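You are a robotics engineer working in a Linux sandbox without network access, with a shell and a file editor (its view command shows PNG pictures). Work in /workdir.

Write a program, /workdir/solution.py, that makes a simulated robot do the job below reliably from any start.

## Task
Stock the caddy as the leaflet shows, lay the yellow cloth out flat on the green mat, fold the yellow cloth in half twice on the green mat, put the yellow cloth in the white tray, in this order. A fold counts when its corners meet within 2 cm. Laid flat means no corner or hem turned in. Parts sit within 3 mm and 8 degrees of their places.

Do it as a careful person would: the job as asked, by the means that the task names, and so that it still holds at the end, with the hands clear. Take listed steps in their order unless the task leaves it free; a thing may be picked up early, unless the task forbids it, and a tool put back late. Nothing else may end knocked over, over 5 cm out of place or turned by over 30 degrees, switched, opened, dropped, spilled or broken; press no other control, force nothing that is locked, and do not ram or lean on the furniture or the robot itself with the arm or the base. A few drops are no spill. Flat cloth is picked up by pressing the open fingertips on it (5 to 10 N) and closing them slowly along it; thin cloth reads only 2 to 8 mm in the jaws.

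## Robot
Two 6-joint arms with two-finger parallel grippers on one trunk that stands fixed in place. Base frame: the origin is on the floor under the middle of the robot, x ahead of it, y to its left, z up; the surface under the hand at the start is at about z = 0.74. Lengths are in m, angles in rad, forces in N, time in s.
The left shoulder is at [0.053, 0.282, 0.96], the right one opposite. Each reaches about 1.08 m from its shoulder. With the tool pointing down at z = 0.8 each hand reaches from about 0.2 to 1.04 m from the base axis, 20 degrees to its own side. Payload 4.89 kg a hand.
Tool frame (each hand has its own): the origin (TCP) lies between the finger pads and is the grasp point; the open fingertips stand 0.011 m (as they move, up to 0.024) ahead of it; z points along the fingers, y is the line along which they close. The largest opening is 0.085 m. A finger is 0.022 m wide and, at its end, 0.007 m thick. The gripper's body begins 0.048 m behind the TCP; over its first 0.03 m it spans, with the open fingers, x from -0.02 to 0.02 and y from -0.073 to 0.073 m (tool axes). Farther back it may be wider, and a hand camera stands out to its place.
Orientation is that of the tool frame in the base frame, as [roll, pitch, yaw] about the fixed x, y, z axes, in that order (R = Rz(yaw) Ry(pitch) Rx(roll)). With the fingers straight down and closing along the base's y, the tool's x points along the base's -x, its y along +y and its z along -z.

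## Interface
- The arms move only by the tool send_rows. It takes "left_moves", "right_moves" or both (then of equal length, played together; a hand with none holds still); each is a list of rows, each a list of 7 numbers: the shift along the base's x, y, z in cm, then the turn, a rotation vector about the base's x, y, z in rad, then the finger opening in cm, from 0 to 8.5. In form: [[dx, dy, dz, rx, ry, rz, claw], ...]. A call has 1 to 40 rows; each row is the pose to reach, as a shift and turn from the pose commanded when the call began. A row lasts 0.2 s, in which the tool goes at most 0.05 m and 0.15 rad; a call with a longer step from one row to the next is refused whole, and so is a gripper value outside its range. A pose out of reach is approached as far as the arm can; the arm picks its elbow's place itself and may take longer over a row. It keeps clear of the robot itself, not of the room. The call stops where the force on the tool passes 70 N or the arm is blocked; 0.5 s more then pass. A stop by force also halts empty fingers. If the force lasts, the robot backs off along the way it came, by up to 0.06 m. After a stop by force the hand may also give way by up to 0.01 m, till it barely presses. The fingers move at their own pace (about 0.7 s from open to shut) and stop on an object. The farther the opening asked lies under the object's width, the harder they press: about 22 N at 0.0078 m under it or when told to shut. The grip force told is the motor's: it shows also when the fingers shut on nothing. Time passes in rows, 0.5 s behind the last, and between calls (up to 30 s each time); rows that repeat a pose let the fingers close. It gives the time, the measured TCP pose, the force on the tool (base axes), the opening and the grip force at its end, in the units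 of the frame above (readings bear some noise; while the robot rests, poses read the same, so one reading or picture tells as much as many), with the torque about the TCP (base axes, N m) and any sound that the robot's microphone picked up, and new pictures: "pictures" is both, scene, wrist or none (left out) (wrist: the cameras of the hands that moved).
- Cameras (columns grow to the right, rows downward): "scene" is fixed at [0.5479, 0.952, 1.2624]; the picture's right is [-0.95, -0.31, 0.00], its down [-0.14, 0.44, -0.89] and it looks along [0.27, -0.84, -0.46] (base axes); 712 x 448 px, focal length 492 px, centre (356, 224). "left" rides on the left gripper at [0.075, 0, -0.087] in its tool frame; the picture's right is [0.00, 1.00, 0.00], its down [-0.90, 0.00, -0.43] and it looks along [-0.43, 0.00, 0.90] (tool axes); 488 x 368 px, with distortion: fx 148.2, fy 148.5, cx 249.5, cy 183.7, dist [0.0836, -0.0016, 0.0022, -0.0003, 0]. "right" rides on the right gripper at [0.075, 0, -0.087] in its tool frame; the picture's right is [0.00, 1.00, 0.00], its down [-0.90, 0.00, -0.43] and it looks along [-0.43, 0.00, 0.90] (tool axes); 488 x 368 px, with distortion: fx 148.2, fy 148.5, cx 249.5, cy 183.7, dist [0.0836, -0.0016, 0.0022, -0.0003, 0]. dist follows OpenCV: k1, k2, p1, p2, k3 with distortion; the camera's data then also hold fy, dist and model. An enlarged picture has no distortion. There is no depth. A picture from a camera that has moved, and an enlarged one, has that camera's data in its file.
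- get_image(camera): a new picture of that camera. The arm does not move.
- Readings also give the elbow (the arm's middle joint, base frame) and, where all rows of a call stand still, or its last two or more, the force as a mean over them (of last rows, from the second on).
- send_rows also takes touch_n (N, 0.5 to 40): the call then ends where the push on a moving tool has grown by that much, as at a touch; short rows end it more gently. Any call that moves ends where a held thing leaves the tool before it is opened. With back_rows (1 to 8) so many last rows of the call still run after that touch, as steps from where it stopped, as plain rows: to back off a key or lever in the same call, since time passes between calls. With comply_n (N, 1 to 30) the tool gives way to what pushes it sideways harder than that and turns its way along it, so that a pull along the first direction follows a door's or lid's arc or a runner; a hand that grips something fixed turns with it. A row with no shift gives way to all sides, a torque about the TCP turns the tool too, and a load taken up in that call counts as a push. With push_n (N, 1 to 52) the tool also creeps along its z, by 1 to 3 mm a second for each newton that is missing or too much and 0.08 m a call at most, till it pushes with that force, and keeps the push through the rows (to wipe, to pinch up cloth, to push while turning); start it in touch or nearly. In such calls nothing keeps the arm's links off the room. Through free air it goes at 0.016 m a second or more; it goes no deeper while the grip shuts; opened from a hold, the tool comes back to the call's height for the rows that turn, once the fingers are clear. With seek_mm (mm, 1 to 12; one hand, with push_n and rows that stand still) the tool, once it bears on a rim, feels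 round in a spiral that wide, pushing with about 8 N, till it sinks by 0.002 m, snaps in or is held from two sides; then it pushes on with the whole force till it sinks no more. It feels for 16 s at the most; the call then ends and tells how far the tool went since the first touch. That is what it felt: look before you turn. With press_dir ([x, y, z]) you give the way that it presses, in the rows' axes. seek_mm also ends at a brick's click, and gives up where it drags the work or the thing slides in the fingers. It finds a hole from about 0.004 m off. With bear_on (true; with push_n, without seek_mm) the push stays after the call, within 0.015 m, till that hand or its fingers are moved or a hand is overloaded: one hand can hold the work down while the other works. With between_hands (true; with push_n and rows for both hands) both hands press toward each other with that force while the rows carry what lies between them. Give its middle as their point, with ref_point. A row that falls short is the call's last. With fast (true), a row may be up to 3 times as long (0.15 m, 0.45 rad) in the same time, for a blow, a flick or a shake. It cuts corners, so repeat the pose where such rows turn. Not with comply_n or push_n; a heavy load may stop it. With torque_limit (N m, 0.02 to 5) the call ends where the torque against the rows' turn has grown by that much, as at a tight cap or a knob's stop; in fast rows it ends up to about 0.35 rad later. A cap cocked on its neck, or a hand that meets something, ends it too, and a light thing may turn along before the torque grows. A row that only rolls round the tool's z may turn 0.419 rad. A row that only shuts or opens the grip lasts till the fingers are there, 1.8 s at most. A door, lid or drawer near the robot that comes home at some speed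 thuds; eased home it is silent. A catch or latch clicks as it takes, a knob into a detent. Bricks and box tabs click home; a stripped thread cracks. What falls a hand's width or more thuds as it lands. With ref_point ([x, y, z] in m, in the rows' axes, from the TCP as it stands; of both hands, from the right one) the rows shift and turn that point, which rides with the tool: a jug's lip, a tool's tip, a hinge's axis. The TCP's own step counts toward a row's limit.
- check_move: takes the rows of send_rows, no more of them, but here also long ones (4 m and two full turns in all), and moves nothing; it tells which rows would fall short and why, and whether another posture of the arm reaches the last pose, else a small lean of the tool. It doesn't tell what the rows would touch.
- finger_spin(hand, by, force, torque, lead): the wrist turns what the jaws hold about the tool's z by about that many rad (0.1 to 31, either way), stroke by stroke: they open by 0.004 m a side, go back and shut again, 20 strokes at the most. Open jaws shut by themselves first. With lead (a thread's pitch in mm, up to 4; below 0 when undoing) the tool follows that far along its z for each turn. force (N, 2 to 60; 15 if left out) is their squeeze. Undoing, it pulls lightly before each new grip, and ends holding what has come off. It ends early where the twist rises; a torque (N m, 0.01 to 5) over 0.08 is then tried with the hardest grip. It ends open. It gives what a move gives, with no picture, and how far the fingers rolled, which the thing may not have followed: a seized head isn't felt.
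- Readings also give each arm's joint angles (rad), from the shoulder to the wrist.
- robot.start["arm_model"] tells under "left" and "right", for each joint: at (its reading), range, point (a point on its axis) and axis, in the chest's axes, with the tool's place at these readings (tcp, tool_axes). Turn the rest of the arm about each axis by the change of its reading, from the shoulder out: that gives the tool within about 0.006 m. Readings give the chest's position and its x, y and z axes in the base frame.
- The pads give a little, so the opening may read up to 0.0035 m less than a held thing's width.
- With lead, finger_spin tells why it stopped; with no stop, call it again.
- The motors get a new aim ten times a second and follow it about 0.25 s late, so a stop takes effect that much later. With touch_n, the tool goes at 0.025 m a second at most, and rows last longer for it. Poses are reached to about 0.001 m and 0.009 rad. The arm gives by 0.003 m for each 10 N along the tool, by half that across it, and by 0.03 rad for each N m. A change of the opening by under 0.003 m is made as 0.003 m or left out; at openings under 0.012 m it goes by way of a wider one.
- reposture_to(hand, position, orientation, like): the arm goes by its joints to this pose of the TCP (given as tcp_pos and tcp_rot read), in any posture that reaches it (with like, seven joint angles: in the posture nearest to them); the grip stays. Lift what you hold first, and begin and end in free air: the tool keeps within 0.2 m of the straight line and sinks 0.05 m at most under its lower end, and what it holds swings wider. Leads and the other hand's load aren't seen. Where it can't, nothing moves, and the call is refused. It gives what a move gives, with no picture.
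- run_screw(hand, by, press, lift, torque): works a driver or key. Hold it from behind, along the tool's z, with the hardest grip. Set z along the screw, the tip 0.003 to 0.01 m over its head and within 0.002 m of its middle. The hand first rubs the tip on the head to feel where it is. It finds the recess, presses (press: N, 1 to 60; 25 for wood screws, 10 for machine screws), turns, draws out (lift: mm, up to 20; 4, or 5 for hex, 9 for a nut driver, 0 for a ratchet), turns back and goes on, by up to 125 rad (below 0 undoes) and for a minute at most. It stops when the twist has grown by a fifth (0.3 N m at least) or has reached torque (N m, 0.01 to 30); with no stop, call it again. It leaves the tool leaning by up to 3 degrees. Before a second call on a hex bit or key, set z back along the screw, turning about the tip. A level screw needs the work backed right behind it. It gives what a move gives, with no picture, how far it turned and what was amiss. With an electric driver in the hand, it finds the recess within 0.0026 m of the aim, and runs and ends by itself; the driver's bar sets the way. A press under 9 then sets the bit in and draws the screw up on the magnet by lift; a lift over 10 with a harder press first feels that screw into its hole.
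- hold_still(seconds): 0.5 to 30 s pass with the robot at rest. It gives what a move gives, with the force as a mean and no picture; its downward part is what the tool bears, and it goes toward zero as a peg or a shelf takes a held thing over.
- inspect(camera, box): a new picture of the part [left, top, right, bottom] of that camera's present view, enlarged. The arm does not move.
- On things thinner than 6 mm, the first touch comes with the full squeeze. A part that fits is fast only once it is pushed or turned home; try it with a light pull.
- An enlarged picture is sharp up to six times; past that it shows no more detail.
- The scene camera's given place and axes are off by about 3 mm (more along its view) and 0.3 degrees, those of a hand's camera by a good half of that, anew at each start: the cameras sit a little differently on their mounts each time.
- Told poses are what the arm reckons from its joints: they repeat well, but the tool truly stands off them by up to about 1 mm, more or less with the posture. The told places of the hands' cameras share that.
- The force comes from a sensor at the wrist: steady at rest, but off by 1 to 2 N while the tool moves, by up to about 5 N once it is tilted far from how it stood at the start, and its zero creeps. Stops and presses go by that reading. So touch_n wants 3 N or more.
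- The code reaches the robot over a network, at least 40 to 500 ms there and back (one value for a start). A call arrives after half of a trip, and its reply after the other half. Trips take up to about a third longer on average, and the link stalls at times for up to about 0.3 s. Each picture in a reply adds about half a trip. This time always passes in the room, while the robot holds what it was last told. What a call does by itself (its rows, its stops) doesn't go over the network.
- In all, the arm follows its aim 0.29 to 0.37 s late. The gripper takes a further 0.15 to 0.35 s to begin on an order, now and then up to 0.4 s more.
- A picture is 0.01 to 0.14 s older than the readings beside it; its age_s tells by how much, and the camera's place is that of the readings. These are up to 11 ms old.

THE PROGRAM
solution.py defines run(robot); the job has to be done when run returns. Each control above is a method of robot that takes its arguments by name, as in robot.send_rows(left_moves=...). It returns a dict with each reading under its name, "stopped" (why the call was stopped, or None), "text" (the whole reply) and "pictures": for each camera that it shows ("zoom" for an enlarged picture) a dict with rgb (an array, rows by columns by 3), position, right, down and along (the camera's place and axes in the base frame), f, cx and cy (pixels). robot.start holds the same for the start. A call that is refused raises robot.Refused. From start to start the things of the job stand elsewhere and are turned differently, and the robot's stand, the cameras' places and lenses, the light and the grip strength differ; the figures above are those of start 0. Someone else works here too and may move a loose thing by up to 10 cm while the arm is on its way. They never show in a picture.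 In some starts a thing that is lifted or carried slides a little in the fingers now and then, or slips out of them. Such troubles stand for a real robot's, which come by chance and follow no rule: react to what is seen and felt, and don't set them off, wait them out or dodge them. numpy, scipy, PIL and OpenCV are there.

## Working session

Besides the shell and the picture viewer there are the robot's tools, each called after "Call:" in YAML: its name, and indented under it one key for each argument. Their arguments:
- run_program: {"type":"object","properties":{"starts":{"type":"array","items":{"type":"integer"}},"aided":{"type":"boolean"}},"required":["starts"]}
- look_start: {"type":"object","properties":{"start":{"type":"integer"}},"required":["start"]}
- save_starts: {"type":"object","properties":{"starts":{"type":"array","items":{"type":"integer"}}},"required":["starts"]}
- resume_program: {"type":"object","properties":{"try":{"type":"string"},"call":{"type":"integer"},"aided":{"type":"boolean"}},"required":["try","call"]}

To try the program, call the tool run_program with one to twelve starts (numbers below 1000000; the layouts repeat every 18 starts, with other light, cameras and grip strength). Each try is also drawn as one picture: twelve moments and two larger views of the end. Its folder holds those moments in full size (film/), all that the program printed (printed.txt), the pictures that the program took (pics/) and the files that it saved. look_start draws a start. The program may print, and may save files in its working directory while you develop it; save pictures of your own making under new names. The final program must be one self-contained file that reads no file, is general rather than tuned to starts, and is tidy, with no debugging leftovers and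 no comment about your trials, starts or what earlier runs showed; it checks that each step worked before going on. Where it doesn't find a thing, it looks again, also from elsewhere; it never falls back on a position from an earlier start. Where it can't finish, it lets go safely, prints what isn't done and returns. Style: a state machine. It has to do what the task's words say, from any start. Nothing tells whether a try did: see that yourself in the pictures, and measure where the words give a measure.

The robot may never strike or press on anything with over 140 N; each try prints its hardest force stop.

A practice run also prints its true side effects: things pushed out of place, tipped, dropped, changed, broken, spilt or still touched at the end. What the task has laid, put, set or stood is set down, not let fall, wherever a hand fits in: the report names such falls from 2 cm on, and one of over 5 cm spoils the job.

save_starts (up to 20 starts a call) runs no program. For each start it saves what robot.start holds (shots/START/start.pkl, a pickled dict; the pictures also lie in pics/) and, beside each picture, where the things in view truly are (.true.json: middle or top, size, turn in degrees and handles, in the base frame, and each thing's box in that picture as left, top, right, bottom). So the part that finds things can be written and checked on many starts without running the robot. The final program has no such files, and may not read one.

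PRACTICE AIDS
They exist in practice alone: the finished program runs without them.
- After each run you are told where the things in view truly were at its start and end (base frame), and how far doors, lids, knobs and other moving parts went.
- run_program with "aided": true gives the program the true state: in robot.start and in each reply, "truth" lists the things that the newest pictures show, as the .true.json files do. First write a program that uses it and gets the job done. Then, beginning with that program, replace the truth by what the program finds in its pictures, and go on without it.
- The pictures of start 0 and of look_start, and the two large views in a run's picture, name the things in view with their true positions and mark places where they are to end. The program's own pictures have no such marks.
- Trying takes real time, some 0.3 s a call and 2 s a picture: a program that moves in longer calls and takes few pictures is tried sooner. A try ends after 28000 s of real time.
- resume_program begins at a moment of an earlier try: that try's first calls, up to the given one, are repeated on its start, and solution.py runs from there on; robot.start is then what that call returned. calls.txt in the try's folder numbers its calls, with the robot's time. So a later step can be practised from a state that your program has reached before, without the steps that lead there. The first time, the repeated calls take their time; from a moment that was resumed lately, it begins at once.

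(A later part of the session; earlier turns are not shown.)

Call:
run_program:
  starts: [5,7,9,10,13,16,2,12]
  aided: true

```text
start 5: the program ran to its end; ended at 334 s after 199 calls; force stops 0; side effects: none; picture: runs/043_start5/film.png
truly, at the start (base frame, m): air blower middle [0.781, 0.209, 0.802], turned -16.0 degrees; acetone dropper middle [0.707, 0.46, 0.785], turned -130.0 degrees; alcohol dropper middle [0.695, 0.191, 0.785], turned 140.0 degrees; swab tube middle [0.823, 0.289, 0.787], turned 0.0 degrees; inspection loupe middle [0.771, 0.308, 0.763], turned -100.0 degrees; lens tissue pack middle [0.785, 0.409, 0.771], turned 47.0 degrees; finger cot tub middle [0.786, 0.14, 0.765], turned -67.0 degrees; lens brush middle [0.689, 0.284, 0.786], turned -109.0 degrees; yellow cloth middle [0.771, -0.395, 0.758], its own corners [[0.725, -0.301, 0.741], [0.796, -0.323, 0.744], [0.807, -0.346, 0.767], [0.696, -0.52, 0.741]], 31% lying open; green mat top [0.87, -0.07, 0.742], turned -90.0 degrees; white tray top [1.092, -0.367, 0.744], turned -68.0 degrees
truly, at the end (base frame, m): air blower middle [0.7, 0.651, 0.802], turned -73.0 degrees; acetone dropper middle [0.707, 0.46, 0.785], turned -130.0 degrees; alcohol dropper middle [0.79, 0.65, 0.785], turned -162.0 degrees; swab tube middle [0.823, 0.289, 0.787], turned 0.0 degrees; inspection loupe middle [0.771, 0.308, 0.763], turned -100.0 degrees; lens tissue pack middle [0.785, 0.409, 0.771], turned 47.0 degrees; finger cot tub middle [0.881, 0.651, 0.765], turned 16.0 degrees; lens brush middle [0.689, 0.284, 0.786], turned -109.0 degrees; yellow cloth middle [0.805, -0.175, 0.756], its own corners [[0.864, -0.039, 0.752], [0.789, -0.126, 0.77], [0.774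, -0.151, 0.768], [0.754, -0.08, 0.743]], 31% lying open; green mat top [0.87, -0.07, 0.742], turned -90.0 degrees; white tray top [1.092, -0.367, 0.744], turned -68.0 degrees
truly, parts that move: brown mailer right inner wall turns from 90 (shut) to 0 (open) degrees: -0 at the start, -0 to -0 on the way, -0 at the end; brown mailer right wall top turns from 90 (shut) to 0 (open) degrees: -0 at the start, -0 to -0 on the way, -0 at the end; brown mailer right front ear turns from 90 (shut) to 0 (open) degrees: -0 at the start, -0 to -0 on the way, -0 at the end; brown mailer right outer wall turns from 90 (shut) to 0 (open) degrees: -0 at the start, -0 to -0 on the way, -0 at the end; brown mailer right back ear turns from 90 (shut) to 0 (open) degrees: 0 at the start, 0 to 0 on the way, 0 at the end
third_corner: the cloth hangs bunched
first_corner: the cloth hangs bunched
False

start 7: the program ran to its end; ended at 483 s after 293 calls; force stops 0; side effects: none; picture: runs/043_start7/film.png
truly, at the start (base frame, m): air blower middle [0.815, 0.31, 0.802], turned -40.0 degrees; acetone dropper middle [0.798, 0.562, 0.785], turned 101.0 degrees; alcohol dropper middle [0.81, 0.221, 0.785], turned -75.0 degrees; swab tube middle [0.708, 0.237, 0.787], turned 93.0 degrees; inspection loupe middle [0.735, 0.331, 0.763], turned 83.0 degrees; lens tissue pack middle [0.808, 0.402, 0.771], turned 130.0 degrees; finger cot tub middle [0.704, 0.493, 0.765], turned 166.0 degrees; lens brush middle [0.803, 0.462, 0.786], turned -96.0 degrees; yellow cloth middle [0.773, -0.378, 0.759], its own corners [[0.745, -0.283, 0.741], [0.819, -0.326, 0.743], [0.809, -0.346, 0.771], [0.672, -0.433, 0.741]], 25% lying open; green mat top [0.87, -0.02, 0.742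], turned -90.0 degrees; white tray top [1.007, -0.346, 0.744], turned -83.0 degrees; cleaning caddy middle [0.94, 0.34, 0.754], turned -90.0 degrees
truly, at the end (base frame, m): air blower middle [0.815, 0.31, 0.802], turned -40.0 degrees; acetone dropper middle [0.798, 0.562, 0.785], turned 101.0 degrees; alcohol dropper middle [0.789, 0.701, 0.785], turned -161.0 degrees; swab tube middle [0.699, 0.7, 0.787], turned 63.0 degrees; inspection loupe middle [0.735, 0.331, 0.763], turned 83.0 degrees; lens tissue pack middle [0.808, 0.402, 0.771], turned 130.0 degrees; finger cot tub middle [0.704, 0.493, 0.765], turned 166.0 degrees; lens brush middle [0.803, 0.462, 0.786], turned -96.0 degrees; yellow cloth middle [0.788, -0.079, 0.75], its own corners [[0.864, -0.034, 0.757], [0.831, -0.184, 0.775], [0.76, 0.038, 0.757], [0.816, 0.034, 0.762]], 46% lying open; green mat top [0.87, -0.02, 0.742], turned -90.0 degrees; white tray top [1.007, -0.346, 0.744], turned -83.0 degrees
truly, parts that move: brown mailer right inner wall turns from 90 (shut) to 0 (open) degrees: -0 at the start, -0 to -0 on the way, -0 at the end; brown mailer right wall top turns from 90 (shut) to 0 (open) degrees: -0 at the start, -0 to -0 on the way, -0 at the end; brown mailer right outer wall turns from 90 (shut) to 0 (open) degrees: -0 at the start, -0 to -0 on the way, -0 at the end; brown mailer right back ear turns from 90 (shut) to 0 (open) degrees: 0 at the start, 0 to 0 on the way, 0 at the end
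check_flat: not a sheet
first_corner: the cloth hangs bunched
False

start 9: the program ran to its end; ended at 352 s after 205 calls; force stops 0; side effects: none; picture: runs/043_start9/film.png
truly, at the start (base frame, m): air blower middle [0.709, 0.272, 0.802], turned 57.0 degrees; acetone dropper middle [0.805, 0.45, 0.785], turned -109.0 degrees; alcohol dropper middle [0.752, 0.354, 0.785], turned 64.0 degrees; swab tube middle [0.7, 0.594, 0.787], turned 168.0 degrees; inspection loupe middle [0.832, 0.269, 0.763], turned 149.0 degrees; lens tissue pack middle [0.827, 0.598, 0.771], turned 101.0 degrees; finger cot tub middle [0.727, 0.415, 0.765], turned 109.0 degrees; lens brush middle [0.819, 0.521, 0.786], turned -87.0 degrees; yellow cloth middle [0.787, -0.271, 0.758], its own corners [[0.751, -0.176, 0.741], [0.821, -0.203, 0.743], [0.835, -0.226, 0.755], [0.692, -0.365, 0.741]], 26% lying open; green mat top [0.87, 0.03, 0.742], turned -90.0 degrees; white tray top [1.056, -0.307, 0.744], turned -88.0 degrees
truly, at the end (base frame, m): air blower middle [0.7, 0.751, 0.802], turned 13.0 degrees; acetone dropper middle [0.805, 0.45, 0.785], turned -109.0 degrees; alcohol dropper middle [0.752, 0.354, 0.785], turned 64.0 degrees; swab tube middle [0.7, 0.594, 0.787], turned 168.0 degrees; inspection loupe middle [0.829, 0.336, 0.763], turned 155.0 degrees; lens tissue pack middle [0.827, 0.598, 0.771], turned 101.0 degrees; finger cot tub middle [0.727, 0.415, 0.765], turned 109.0 degrees; lens brush middle [0.819, 0.521, 0.786], turned -87.0 degrees; yellow cloth middle [0.819, 0.073, 0.743], its own corners [[0.677, -0.073, 0.743], [0.968, -0.075, 0.743], [0.964, 0.223, 0.743], [0.676, 0.207, 0.741]], 100% lying open; green mat top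 [0.87, 0.03, 0.742], turned -90.0 degrees; white tray top [1.056, -0.307, 0.744], turned -88.0 degrees
truly, parts that move: brown mailer right inner wall turns from 90 (shut) to 0 (open) degrees: -0 at the start, -0 to -0 on the way, -0 at the end; brown mailer right lid wing turns from 90 (shut) to 0 (open) degrees: 0 at the start, 0 to 0 on the way, 0 at the end
True

start 10: the program ran to its end; ended at 215 s after 106 calls; force stops 0; side effects: none; picture: runs/043_start10/film.png
truly, at the start (base frame, m): air blower middle [0.734, 0.259, 0.802], turned 102.0 degrees; acetone dropper middle [0.725, 0.153, 0.785], turned 93.0 degrees; alcohol dropper middle [0.834, 0.199, 0.785], turned -170.0 degrees; swab tube middle [0.687, 0.407, 0.787], turned 177.0 degrees; inspection loupe middle [0.82, 0.273, 0.763], turned -50.0 degrees; lens tissue pack middle [0.787, 0.384, 0.771], turned 70.0 degrees; finger cot tub middle [0.778, 0.156, 0.765], turned -6.0 degrees; lens brush middle [0.678, 0.325, 0.786], turned -95.0 degrees; yellow cloth middle [0.754, -0.436, 0.761], its own corners [[0.717, -0.351, 0.748], [0.794, -0.381, 0.741], [0.807, -0.393, 0.754], [0.671, -0.487, 0.741]], 24% lying open; green mat top [0.87, -0.07, 0.742], turned -90.0 degrees; white tray top [0.981, -0.402, 0.744], turned -92.0 degrees; white tray middle [0.981, -0.402, 0.752], turned -92.0 degrees
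truly, at the end (base frame, m): air blower middle [0.734, 0.259, 0.802], turned 102.0 degrees; acetone dropper middle [0.7, 0.651, 0.785], turned 80.0 degrees; alcohol dropper middle [0.79, 0.651, 0.785], turned 118.0 degrees; swab tube middle [0.687, 0.407, 0.787], turned 177.0 degrees; inspection loupe middle [0.82, 0.273, 0.763], turned -50.0 degrees; lens tissue pack middle [0.787, 0.384, 0.771], turned 70.0 degrees; finger cot tub middle [0.88, 0.65, 0.765], turned 78.0 degrees; lens brush middle [0.678, 0.325, 0.786], turned -95.0 degrees; yellow cloth middle [0.765, -0.181, 0.758], its own corners [[0.824, -0.247, 0.754], [0.858, -0.247, 0.743], [0.778, -0.073, 0.743], [0.752, -0.038, 0.748]], 27% lying open; green mat top [0.87, -0.07, 0.742], turned -90.0 degrees; white tray top [0.981, -0.402, 0.744], turned -92.0 degrees
truly, parts that move: brown mailer right inner wall turns from 90 (shut) to 0 (open) degrees: -0 at the start, -0 to -0 on the way, -0 at the end; brown mailer right wall top turns from 90 (shut) to 0 (open) degrees: -0 at the start, -0 to -0 on the way, -0 at the end; brown mailer right outer wall turns from 90 (shut) to 0 (open) degrees: -0 at the start, -0 to -0 on the way, -0 at the end; brown mailer right back ear turns from 90 (shut) to 0 (open) degrees: 0 at the start, 0 to 0 on the way, 0 at the end
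first_corner: the cloth hangs bunched
first_corner: the cloth hangs bunched
False

start 13: the program ran to its end; ended at 361 s after 194 calls; force stops 0; side effects: none; picture: runs/043_start13/film.png
truly, at the start (base frame, m): air blower middle [0.806, 0.394, 0.802], turned -130.0 degrees; acetone dropper middle [0.722, 0.611, 0.785], turned -41.0 degrees; alcohol dropper middle [0.688, 0.271, 0.785], turned -43.0 degrees; swab tube middle [0.787, 0.563, 0.787], turned -155.0 degrees; inspection loupe middle [0.791, 0.263, 0.763], turned -55.0 degrees; lens tissue pack middle [0.879, 0.571, 0.771], turned 177.0 degrees; finger cot tub middle [0.716, 0.395, 0.765], turned -154.0 degrees; lens brush middle [0.817, 0.481, 0.786], turned -117.0 degrees; yellow cloth middle [0.781, -0.27, 0.76], its own corners [[0.754, -0.182, 0.741], [0.827, -0.222, 0.742], [0.833, -0.233, 0.752], [0.67, -0.313, 0.741]], 24% lying open; green mat top [0.87, 0.03, 0.742], turned -90.0 degrees; white tray top [1.002, -0.316, 0.744], turned -107.0 degrees
truly, at the end (base frame, m): air blower middle [0.806, 0.394, 0.802], turned -130.0 degrees; acetone dropper middle [0.722, 0.611, 0.785], turned -41.0 degrees; alcohol dropper middle [0.7, 0.75, 0.785], turned -72.0 degrees; swab tube middle [0.787, 0.563, 0.787], turned -155.0 degrees; inspection loupe middle [0.79, 0.75, 0.763], turned 29.0 degrees; lens tissue pack middle [0.879, 0.571, 0.771], turned 177.0 degrees; finger cot tub middle [0.716, 0.395, 0.765], turned -154.0 degrees; lens brush middle [0.817, 0.481, 0.786], turned -117.0 degrees; yellow cloth middle [0.844, 0.056, 0.743], its own corners [[0.979, 0.214, 0.743], [1.003, -0.081, 0.743], [0.715, -0.101, 0.743], [0.731, 0.157, 0.743]], 99%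 lying open; green mat top [0.87, 0.03, 0.742], turned -90.0 degrees; white tray top [1.002, -0.316, 0.744], turned -107.0 degrees
truly, parts that move: brown mailer right inner wall turns from 90 (shut) to 0 (open) degrees: -0 at the start, -0 to -0 on the way, -0 at the end; brown mailer right wall top turns from 90 (shut) to 0 (open) degrees: -0 at the start, -0 to -0 on the way, -0 at the end; brown mailer right outer wall turns from 90 (shut) to 0 (open) degrees: -0 at the start, -0 to -0 on the way, -0 at the end; brown mailer right back ear turns from 90 (shut) to 0 (open) degrees: 0 at the start, 0 to 0 on the way, 0 at the end
True

start 16: the program ran to its end; ended at 437 s after 242 calls; force stops 0; side effects: none; picture: runs/043_start16/film.png
truly, at the start (base frame, m): air blower middle [0.794, 0.257, 0.802], turned -64.0 degrees; acetone dropper middle [0.699, 0.428, 0.785], turned -167.0 degrees; alcohol dropper middle [0.662, 0.134, 0.785], turned -87.0 degrees; swab tube middle [0.783, 0.162, 0.787], turned 123.0 degrees; inspection loupe middle [0.707, 0.202, 0.763], turned -107.0 degrees; lens tissue pack middle [0.778, 0.399, 0.771], turned -89.0 degrees; finger cot tub middle [0.715, 0.139, 0.765], turned -90.0 degrees; lens brush middle [0.727, 0.345, 0.786], turned -80.0 degrees; yellow cloth middle [0.775, -0.428, 0.759], its own corners [[0.732, -0.338, 0.746], [0.802, -0.37, 0.741], [0.82, -0.393, 0.755], [0.683, -0.495, 0.744]], 27% lying open; green mat top [0.87, -0.07, 0.742], turned -90.0 degrees; white tray top [0.998, -0.416, 0.744], turned -94.0 degrees
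truly, at the end (base frame, m): air blower middle [0.794, 0.257, 0.802], turned -64.0 degrees; acetone dropper middle [0.699, 0.428, 0.785], turned -167.0 degrees; alcohol dropper middle [0.789, 0.65, 0.785], turned -100.0 degrees; swab tube middle [0.699, 0.65, 0.787], turned 94.0 degrees; inspection loupe middle [0.7, 0.75, 0.763], turned -152.0 degrees; lens tissue pack middle [0.778, 0.399, 0.771], turned -89.0 degrees; finger cot tub middle [0.88, 0.651, 0.765], turned -5.0 degrees; lens brush middle [0.727, 0.345, 0.786], turned -80.0 degrees; yellow cloth middle [0.838, -0.028, 0.743], its own corners [[0.698, -0.178, 0.743], [0.99, -0.173, 0.743], [0.981, 0.124, 0.743], [0.701, 0.096, 0.743]], 100% lying open; green mat top [0.87, -0.07, 0.742], turned -90.0 degrees; white tray top [0.998, -0.416, 0.744], turned -94.0 degrees
truly, parts that move: brown mailer right inner wall turns from 90 (shut) to 0 (open) degrees: -0 at the start, -0 to -0 on the way, -0 at the end; brown mailer right wall top turns from 90 (shut) to 0 (open) degrees: -0 at the start, -0 to -0 on the way, -0 at the end; brown mailer right front ear turns from 90 (shut) to 0 (open) degrees: -0 at the start, -0 to -0 on the way, -0 at the end; brown mailer right outer wall turns from 90 (shut) to 0 (open) degrees: -0 at the start, -0 to -0 on the way, -0 at the end; brown mailer right back ear turns from 90 (shut) to 0 (open) degrees: 0 at the start, 0 to 0 on the way, 0 at the end
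True

start 2: the program ran to its end; ended at 423 s after 219 calls; force stops 0; side effects: none; picture: runs/043_start2/film.png
truly, at the start (base frame, m): air blower middle [0.675, 0.298, 0.802], turned 11.0 degrees; acetone dropper middle [0.912, 0.545, 0.785], turned -122.0 degrees; alcohol dropper middle [0.726, 0.484, 0.785], turned 168.0 degrees; swab tube middle [0.782, 0.422, 0.787], turned -135.0 degrees; inspection loupe middle [0.601, 0.021, 0.763], turned 76.0 degrees; lens tissue pack middle [0.716, 0.566, 0.771], turned 134.0 degrees; finger cot tub middle [0.784, 0.277, 0.765], turned -65.0 degrees; lens brush middle [0.658, 0.426, 0.786], turned -96.0 degrees; yellow cloth middle [0.73, -0.333, 0.757], its own corners [[0.696, -0.244, 0.741], [0.782, -0.28, 0.742], [0.783, -0.289, 0.746], [0.622, -0.39, 0.741]], 26% lying open; green mat top [0.82, -0.02, 0.742], turned -90.0 degrees; white tray top [1.053, -0.322, 0.744], turned -55.0 degrees; cleaning caddy middle [0.89, 0.34, 0.754], turned -90.0 degrees
truly, at the end (base frame, m): air blower middle [0.675, 0.298, 0.802], turned 11.0 degrees; acetone dropper middle [0.912, 0.545, 0.785], turned -122.0 degrees; alcohol dropper middle [0.726, 0.484, 0.785], turned 168.0 degrees; swab tube middle [0.782, 0.422, 0.787], turned -135.0 degrees; inspection loupe middle [0.739, 0.7, 0.763], turned 6.0 degrees; lens tissue pack middle [0.716, 0.566, 0.771], turned 134.0 degrees; finger cot tub middle [0.649, 0.7, 0.765], turned -38.0 degrees; lens brush middle [0.658, 0.426, 0.786], turned -96.0 degrees; yellow cloth middle [0.758, 0.034, 0.743], its own corners [[0.617, -0.112, 0.741], [0.908, -0.111, 0.743], [0.901, 0.183, 0.741], [0.633, 0.151, 0.743]], 99% lying open; green mat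 top [0.82, -0.02, 0.742], turned -90.0 degrees; white tray top [1.053, -0.322, 0.744], turned -55.0 degrees
truly, parts that move: brown mailer right inner wall turns from 90 (shut) to 0 (open) degrees: -0 at the start, -0 to -0 on the way, -0 at the end; brown mailer right wall top turns from 90 (shut) to 0 (open) degrees: -0 at the start, -0 to -0 on the way, -0 at the end; brown mailer right outer wall turns from 90 (shut) to 0 (open) degrees: -0 at the start, -0 to -0 on the way, -0 at the end; brown mailer right back ear turns from 90 (shut) to 0 (open) degrees: 0 at the start, 0 to 0 on the way, 0 at the end
True

start 12: the program ran to its end; ended at 434 s after 206 calls; force stops 0; side effects: none; picture: runs/043_start12/film.png
truly, at the start (base frame, m): air blower middle [0.679, 0.272, 0.802], turned 70.0 degrees; acetone dropper middle [0.778, 0.231, 0.785], turned -68.0 degrees; alcohol dropper middle [0.637, 0.196, 0.785], turned -85.0 degrees; swab tube middle [0.749, 0.386, 0.787], turned 45.0 degrees; inspection loupe middle [0.746, 0.445, 0.763], turned -90.0 degrees; lens tissue pack middle [0.773, 0.527, 0.771], turned -158.0 degrees; finger cot tub middle [0.688, 0.181, 0.765], turned 7.0 degrees; lens brush middle [0.686, 0.385, 0.786], turned -54.0 degrees; yellow cloth middle [0.72, -0.392, 0.758], its own corners [[0.67, -0.303, 0.747], [0.749, -0.299, 0.741], [0.777, -0.355, 0.747], [0.67, -0.495, 0.741]], 28% lying open; green mat top [0.82, -0.02, 0.742], turned -90.0 degrees; white tray top [0.992, -0.363, 0.744], turned -79.0 degrees
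truly, at the end (base frame, m): air blower middle [0.648, 0.7, 0.802], turned 154.0 degrees; acetone dropper middle [0.739, 0.7, 0.785], turned -98.0 degrees; alcohol dropper middle [0.665, 0.344, 0.756], turned 3.0 degrees; swab tube middle [0.749, 0.386, 0.787], turned 45.0 degrees; inspection loupe middle [0.746, 0.445, 0.763], turned -90.0 degrees; lens tissue pack middle [0.773, 0.527, 0.771], turned -158.0 degrees; finger cot tub middle [0.65, 0.8, 0.765], turned -76.0 degrees; lens brush middle [0.686, 0.385, 0.786], turned -54.0 degrees; yellow cloth middle [0.753, 0.039, 0.743], its own corners [[0.897, 0.189, 0.741], [0.906, -0.107, 0.745], [0.615, -0.11, 0.741], [0.623, 0.161, 0.741]], 100% lying open; green mat top [0.82, -0.02, 0.742], turned -90.0 degrees; white tray top [0.992, -0.363, 0.744], turned -79.0 degrees
truly, parts that move: brown mailer right inner wall turns from 90 (shut) to 0 (open) degrees: -0 at the start, -0 to -0 on the way, -0 at the end; brown mailer right wall top turns from 90 (shut) to 0 (open) degrees: -0 at the start, -0 to -0 on the way, -0 at the end; brown mailer right outer wall turns from 90 (shut) to 0 (open) degrees: -0 at the start, -0 to -0 on the way, -0 at the end; brown mailer right back ear turns from 90 (shut) to 0 (open) degrees: 0 at the start, 0 to 0 on the way, 0 at the end
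True
```

```bash
cd /workdir && ls && wc -l src/*.py
```

```text
build.py
dev.py
lg.sh
mont.py
pics
rs.py
runs
shots
sm.py
solution.py
src
start0
t1.py
t2.py
t3.py
t4.py
tmp
zl.py
zr.py
zs.py
zz.py
   317 src/base.py
    80 src/base0.py
   239 src/cl3.py
   233 src/cl4.py
   259 src/cl5.py
    19 src/clear.py
   387 src/cloth.py
    48 src/clv.py
    36 src/colour.py
    16 src/drive.py
    25 src/exp1.py
    22 src/exp10.py
    28 src/exp11.py
    30 src/exp12.py
    44 src/exp13.py
    35 src/exp14.py
    37 src/exp15.py
    41 src/exp16.py
    31 src/exp17.py
    30 src/exp18.py
    21 src/exp19.py
    93 src/exp2.py
    24 src/exp20.py
    12 src/exp21.py
     9 src/exp22.py
    32 src/exp23.py
    10 src/exp24.py
    28 src/exp25.py
    26 src/exp26.py
    46 src/exp27.py
   213 src/exp3.py
    24 src/exp4.py
    29 src/exp5.py
    51 src/exp6.py
    16 src/exp7.py
    24 src/exp8.py
    49 src/exp9.py
    23 src/f2.py
   182 src/hands.py
   285 src/items.py
     1 src/keys.py
    34 src/main.py
    12 src/res.py
   140 src/sight.py
     1 src/st.py
   390 src/stock.py
  3732 total
```

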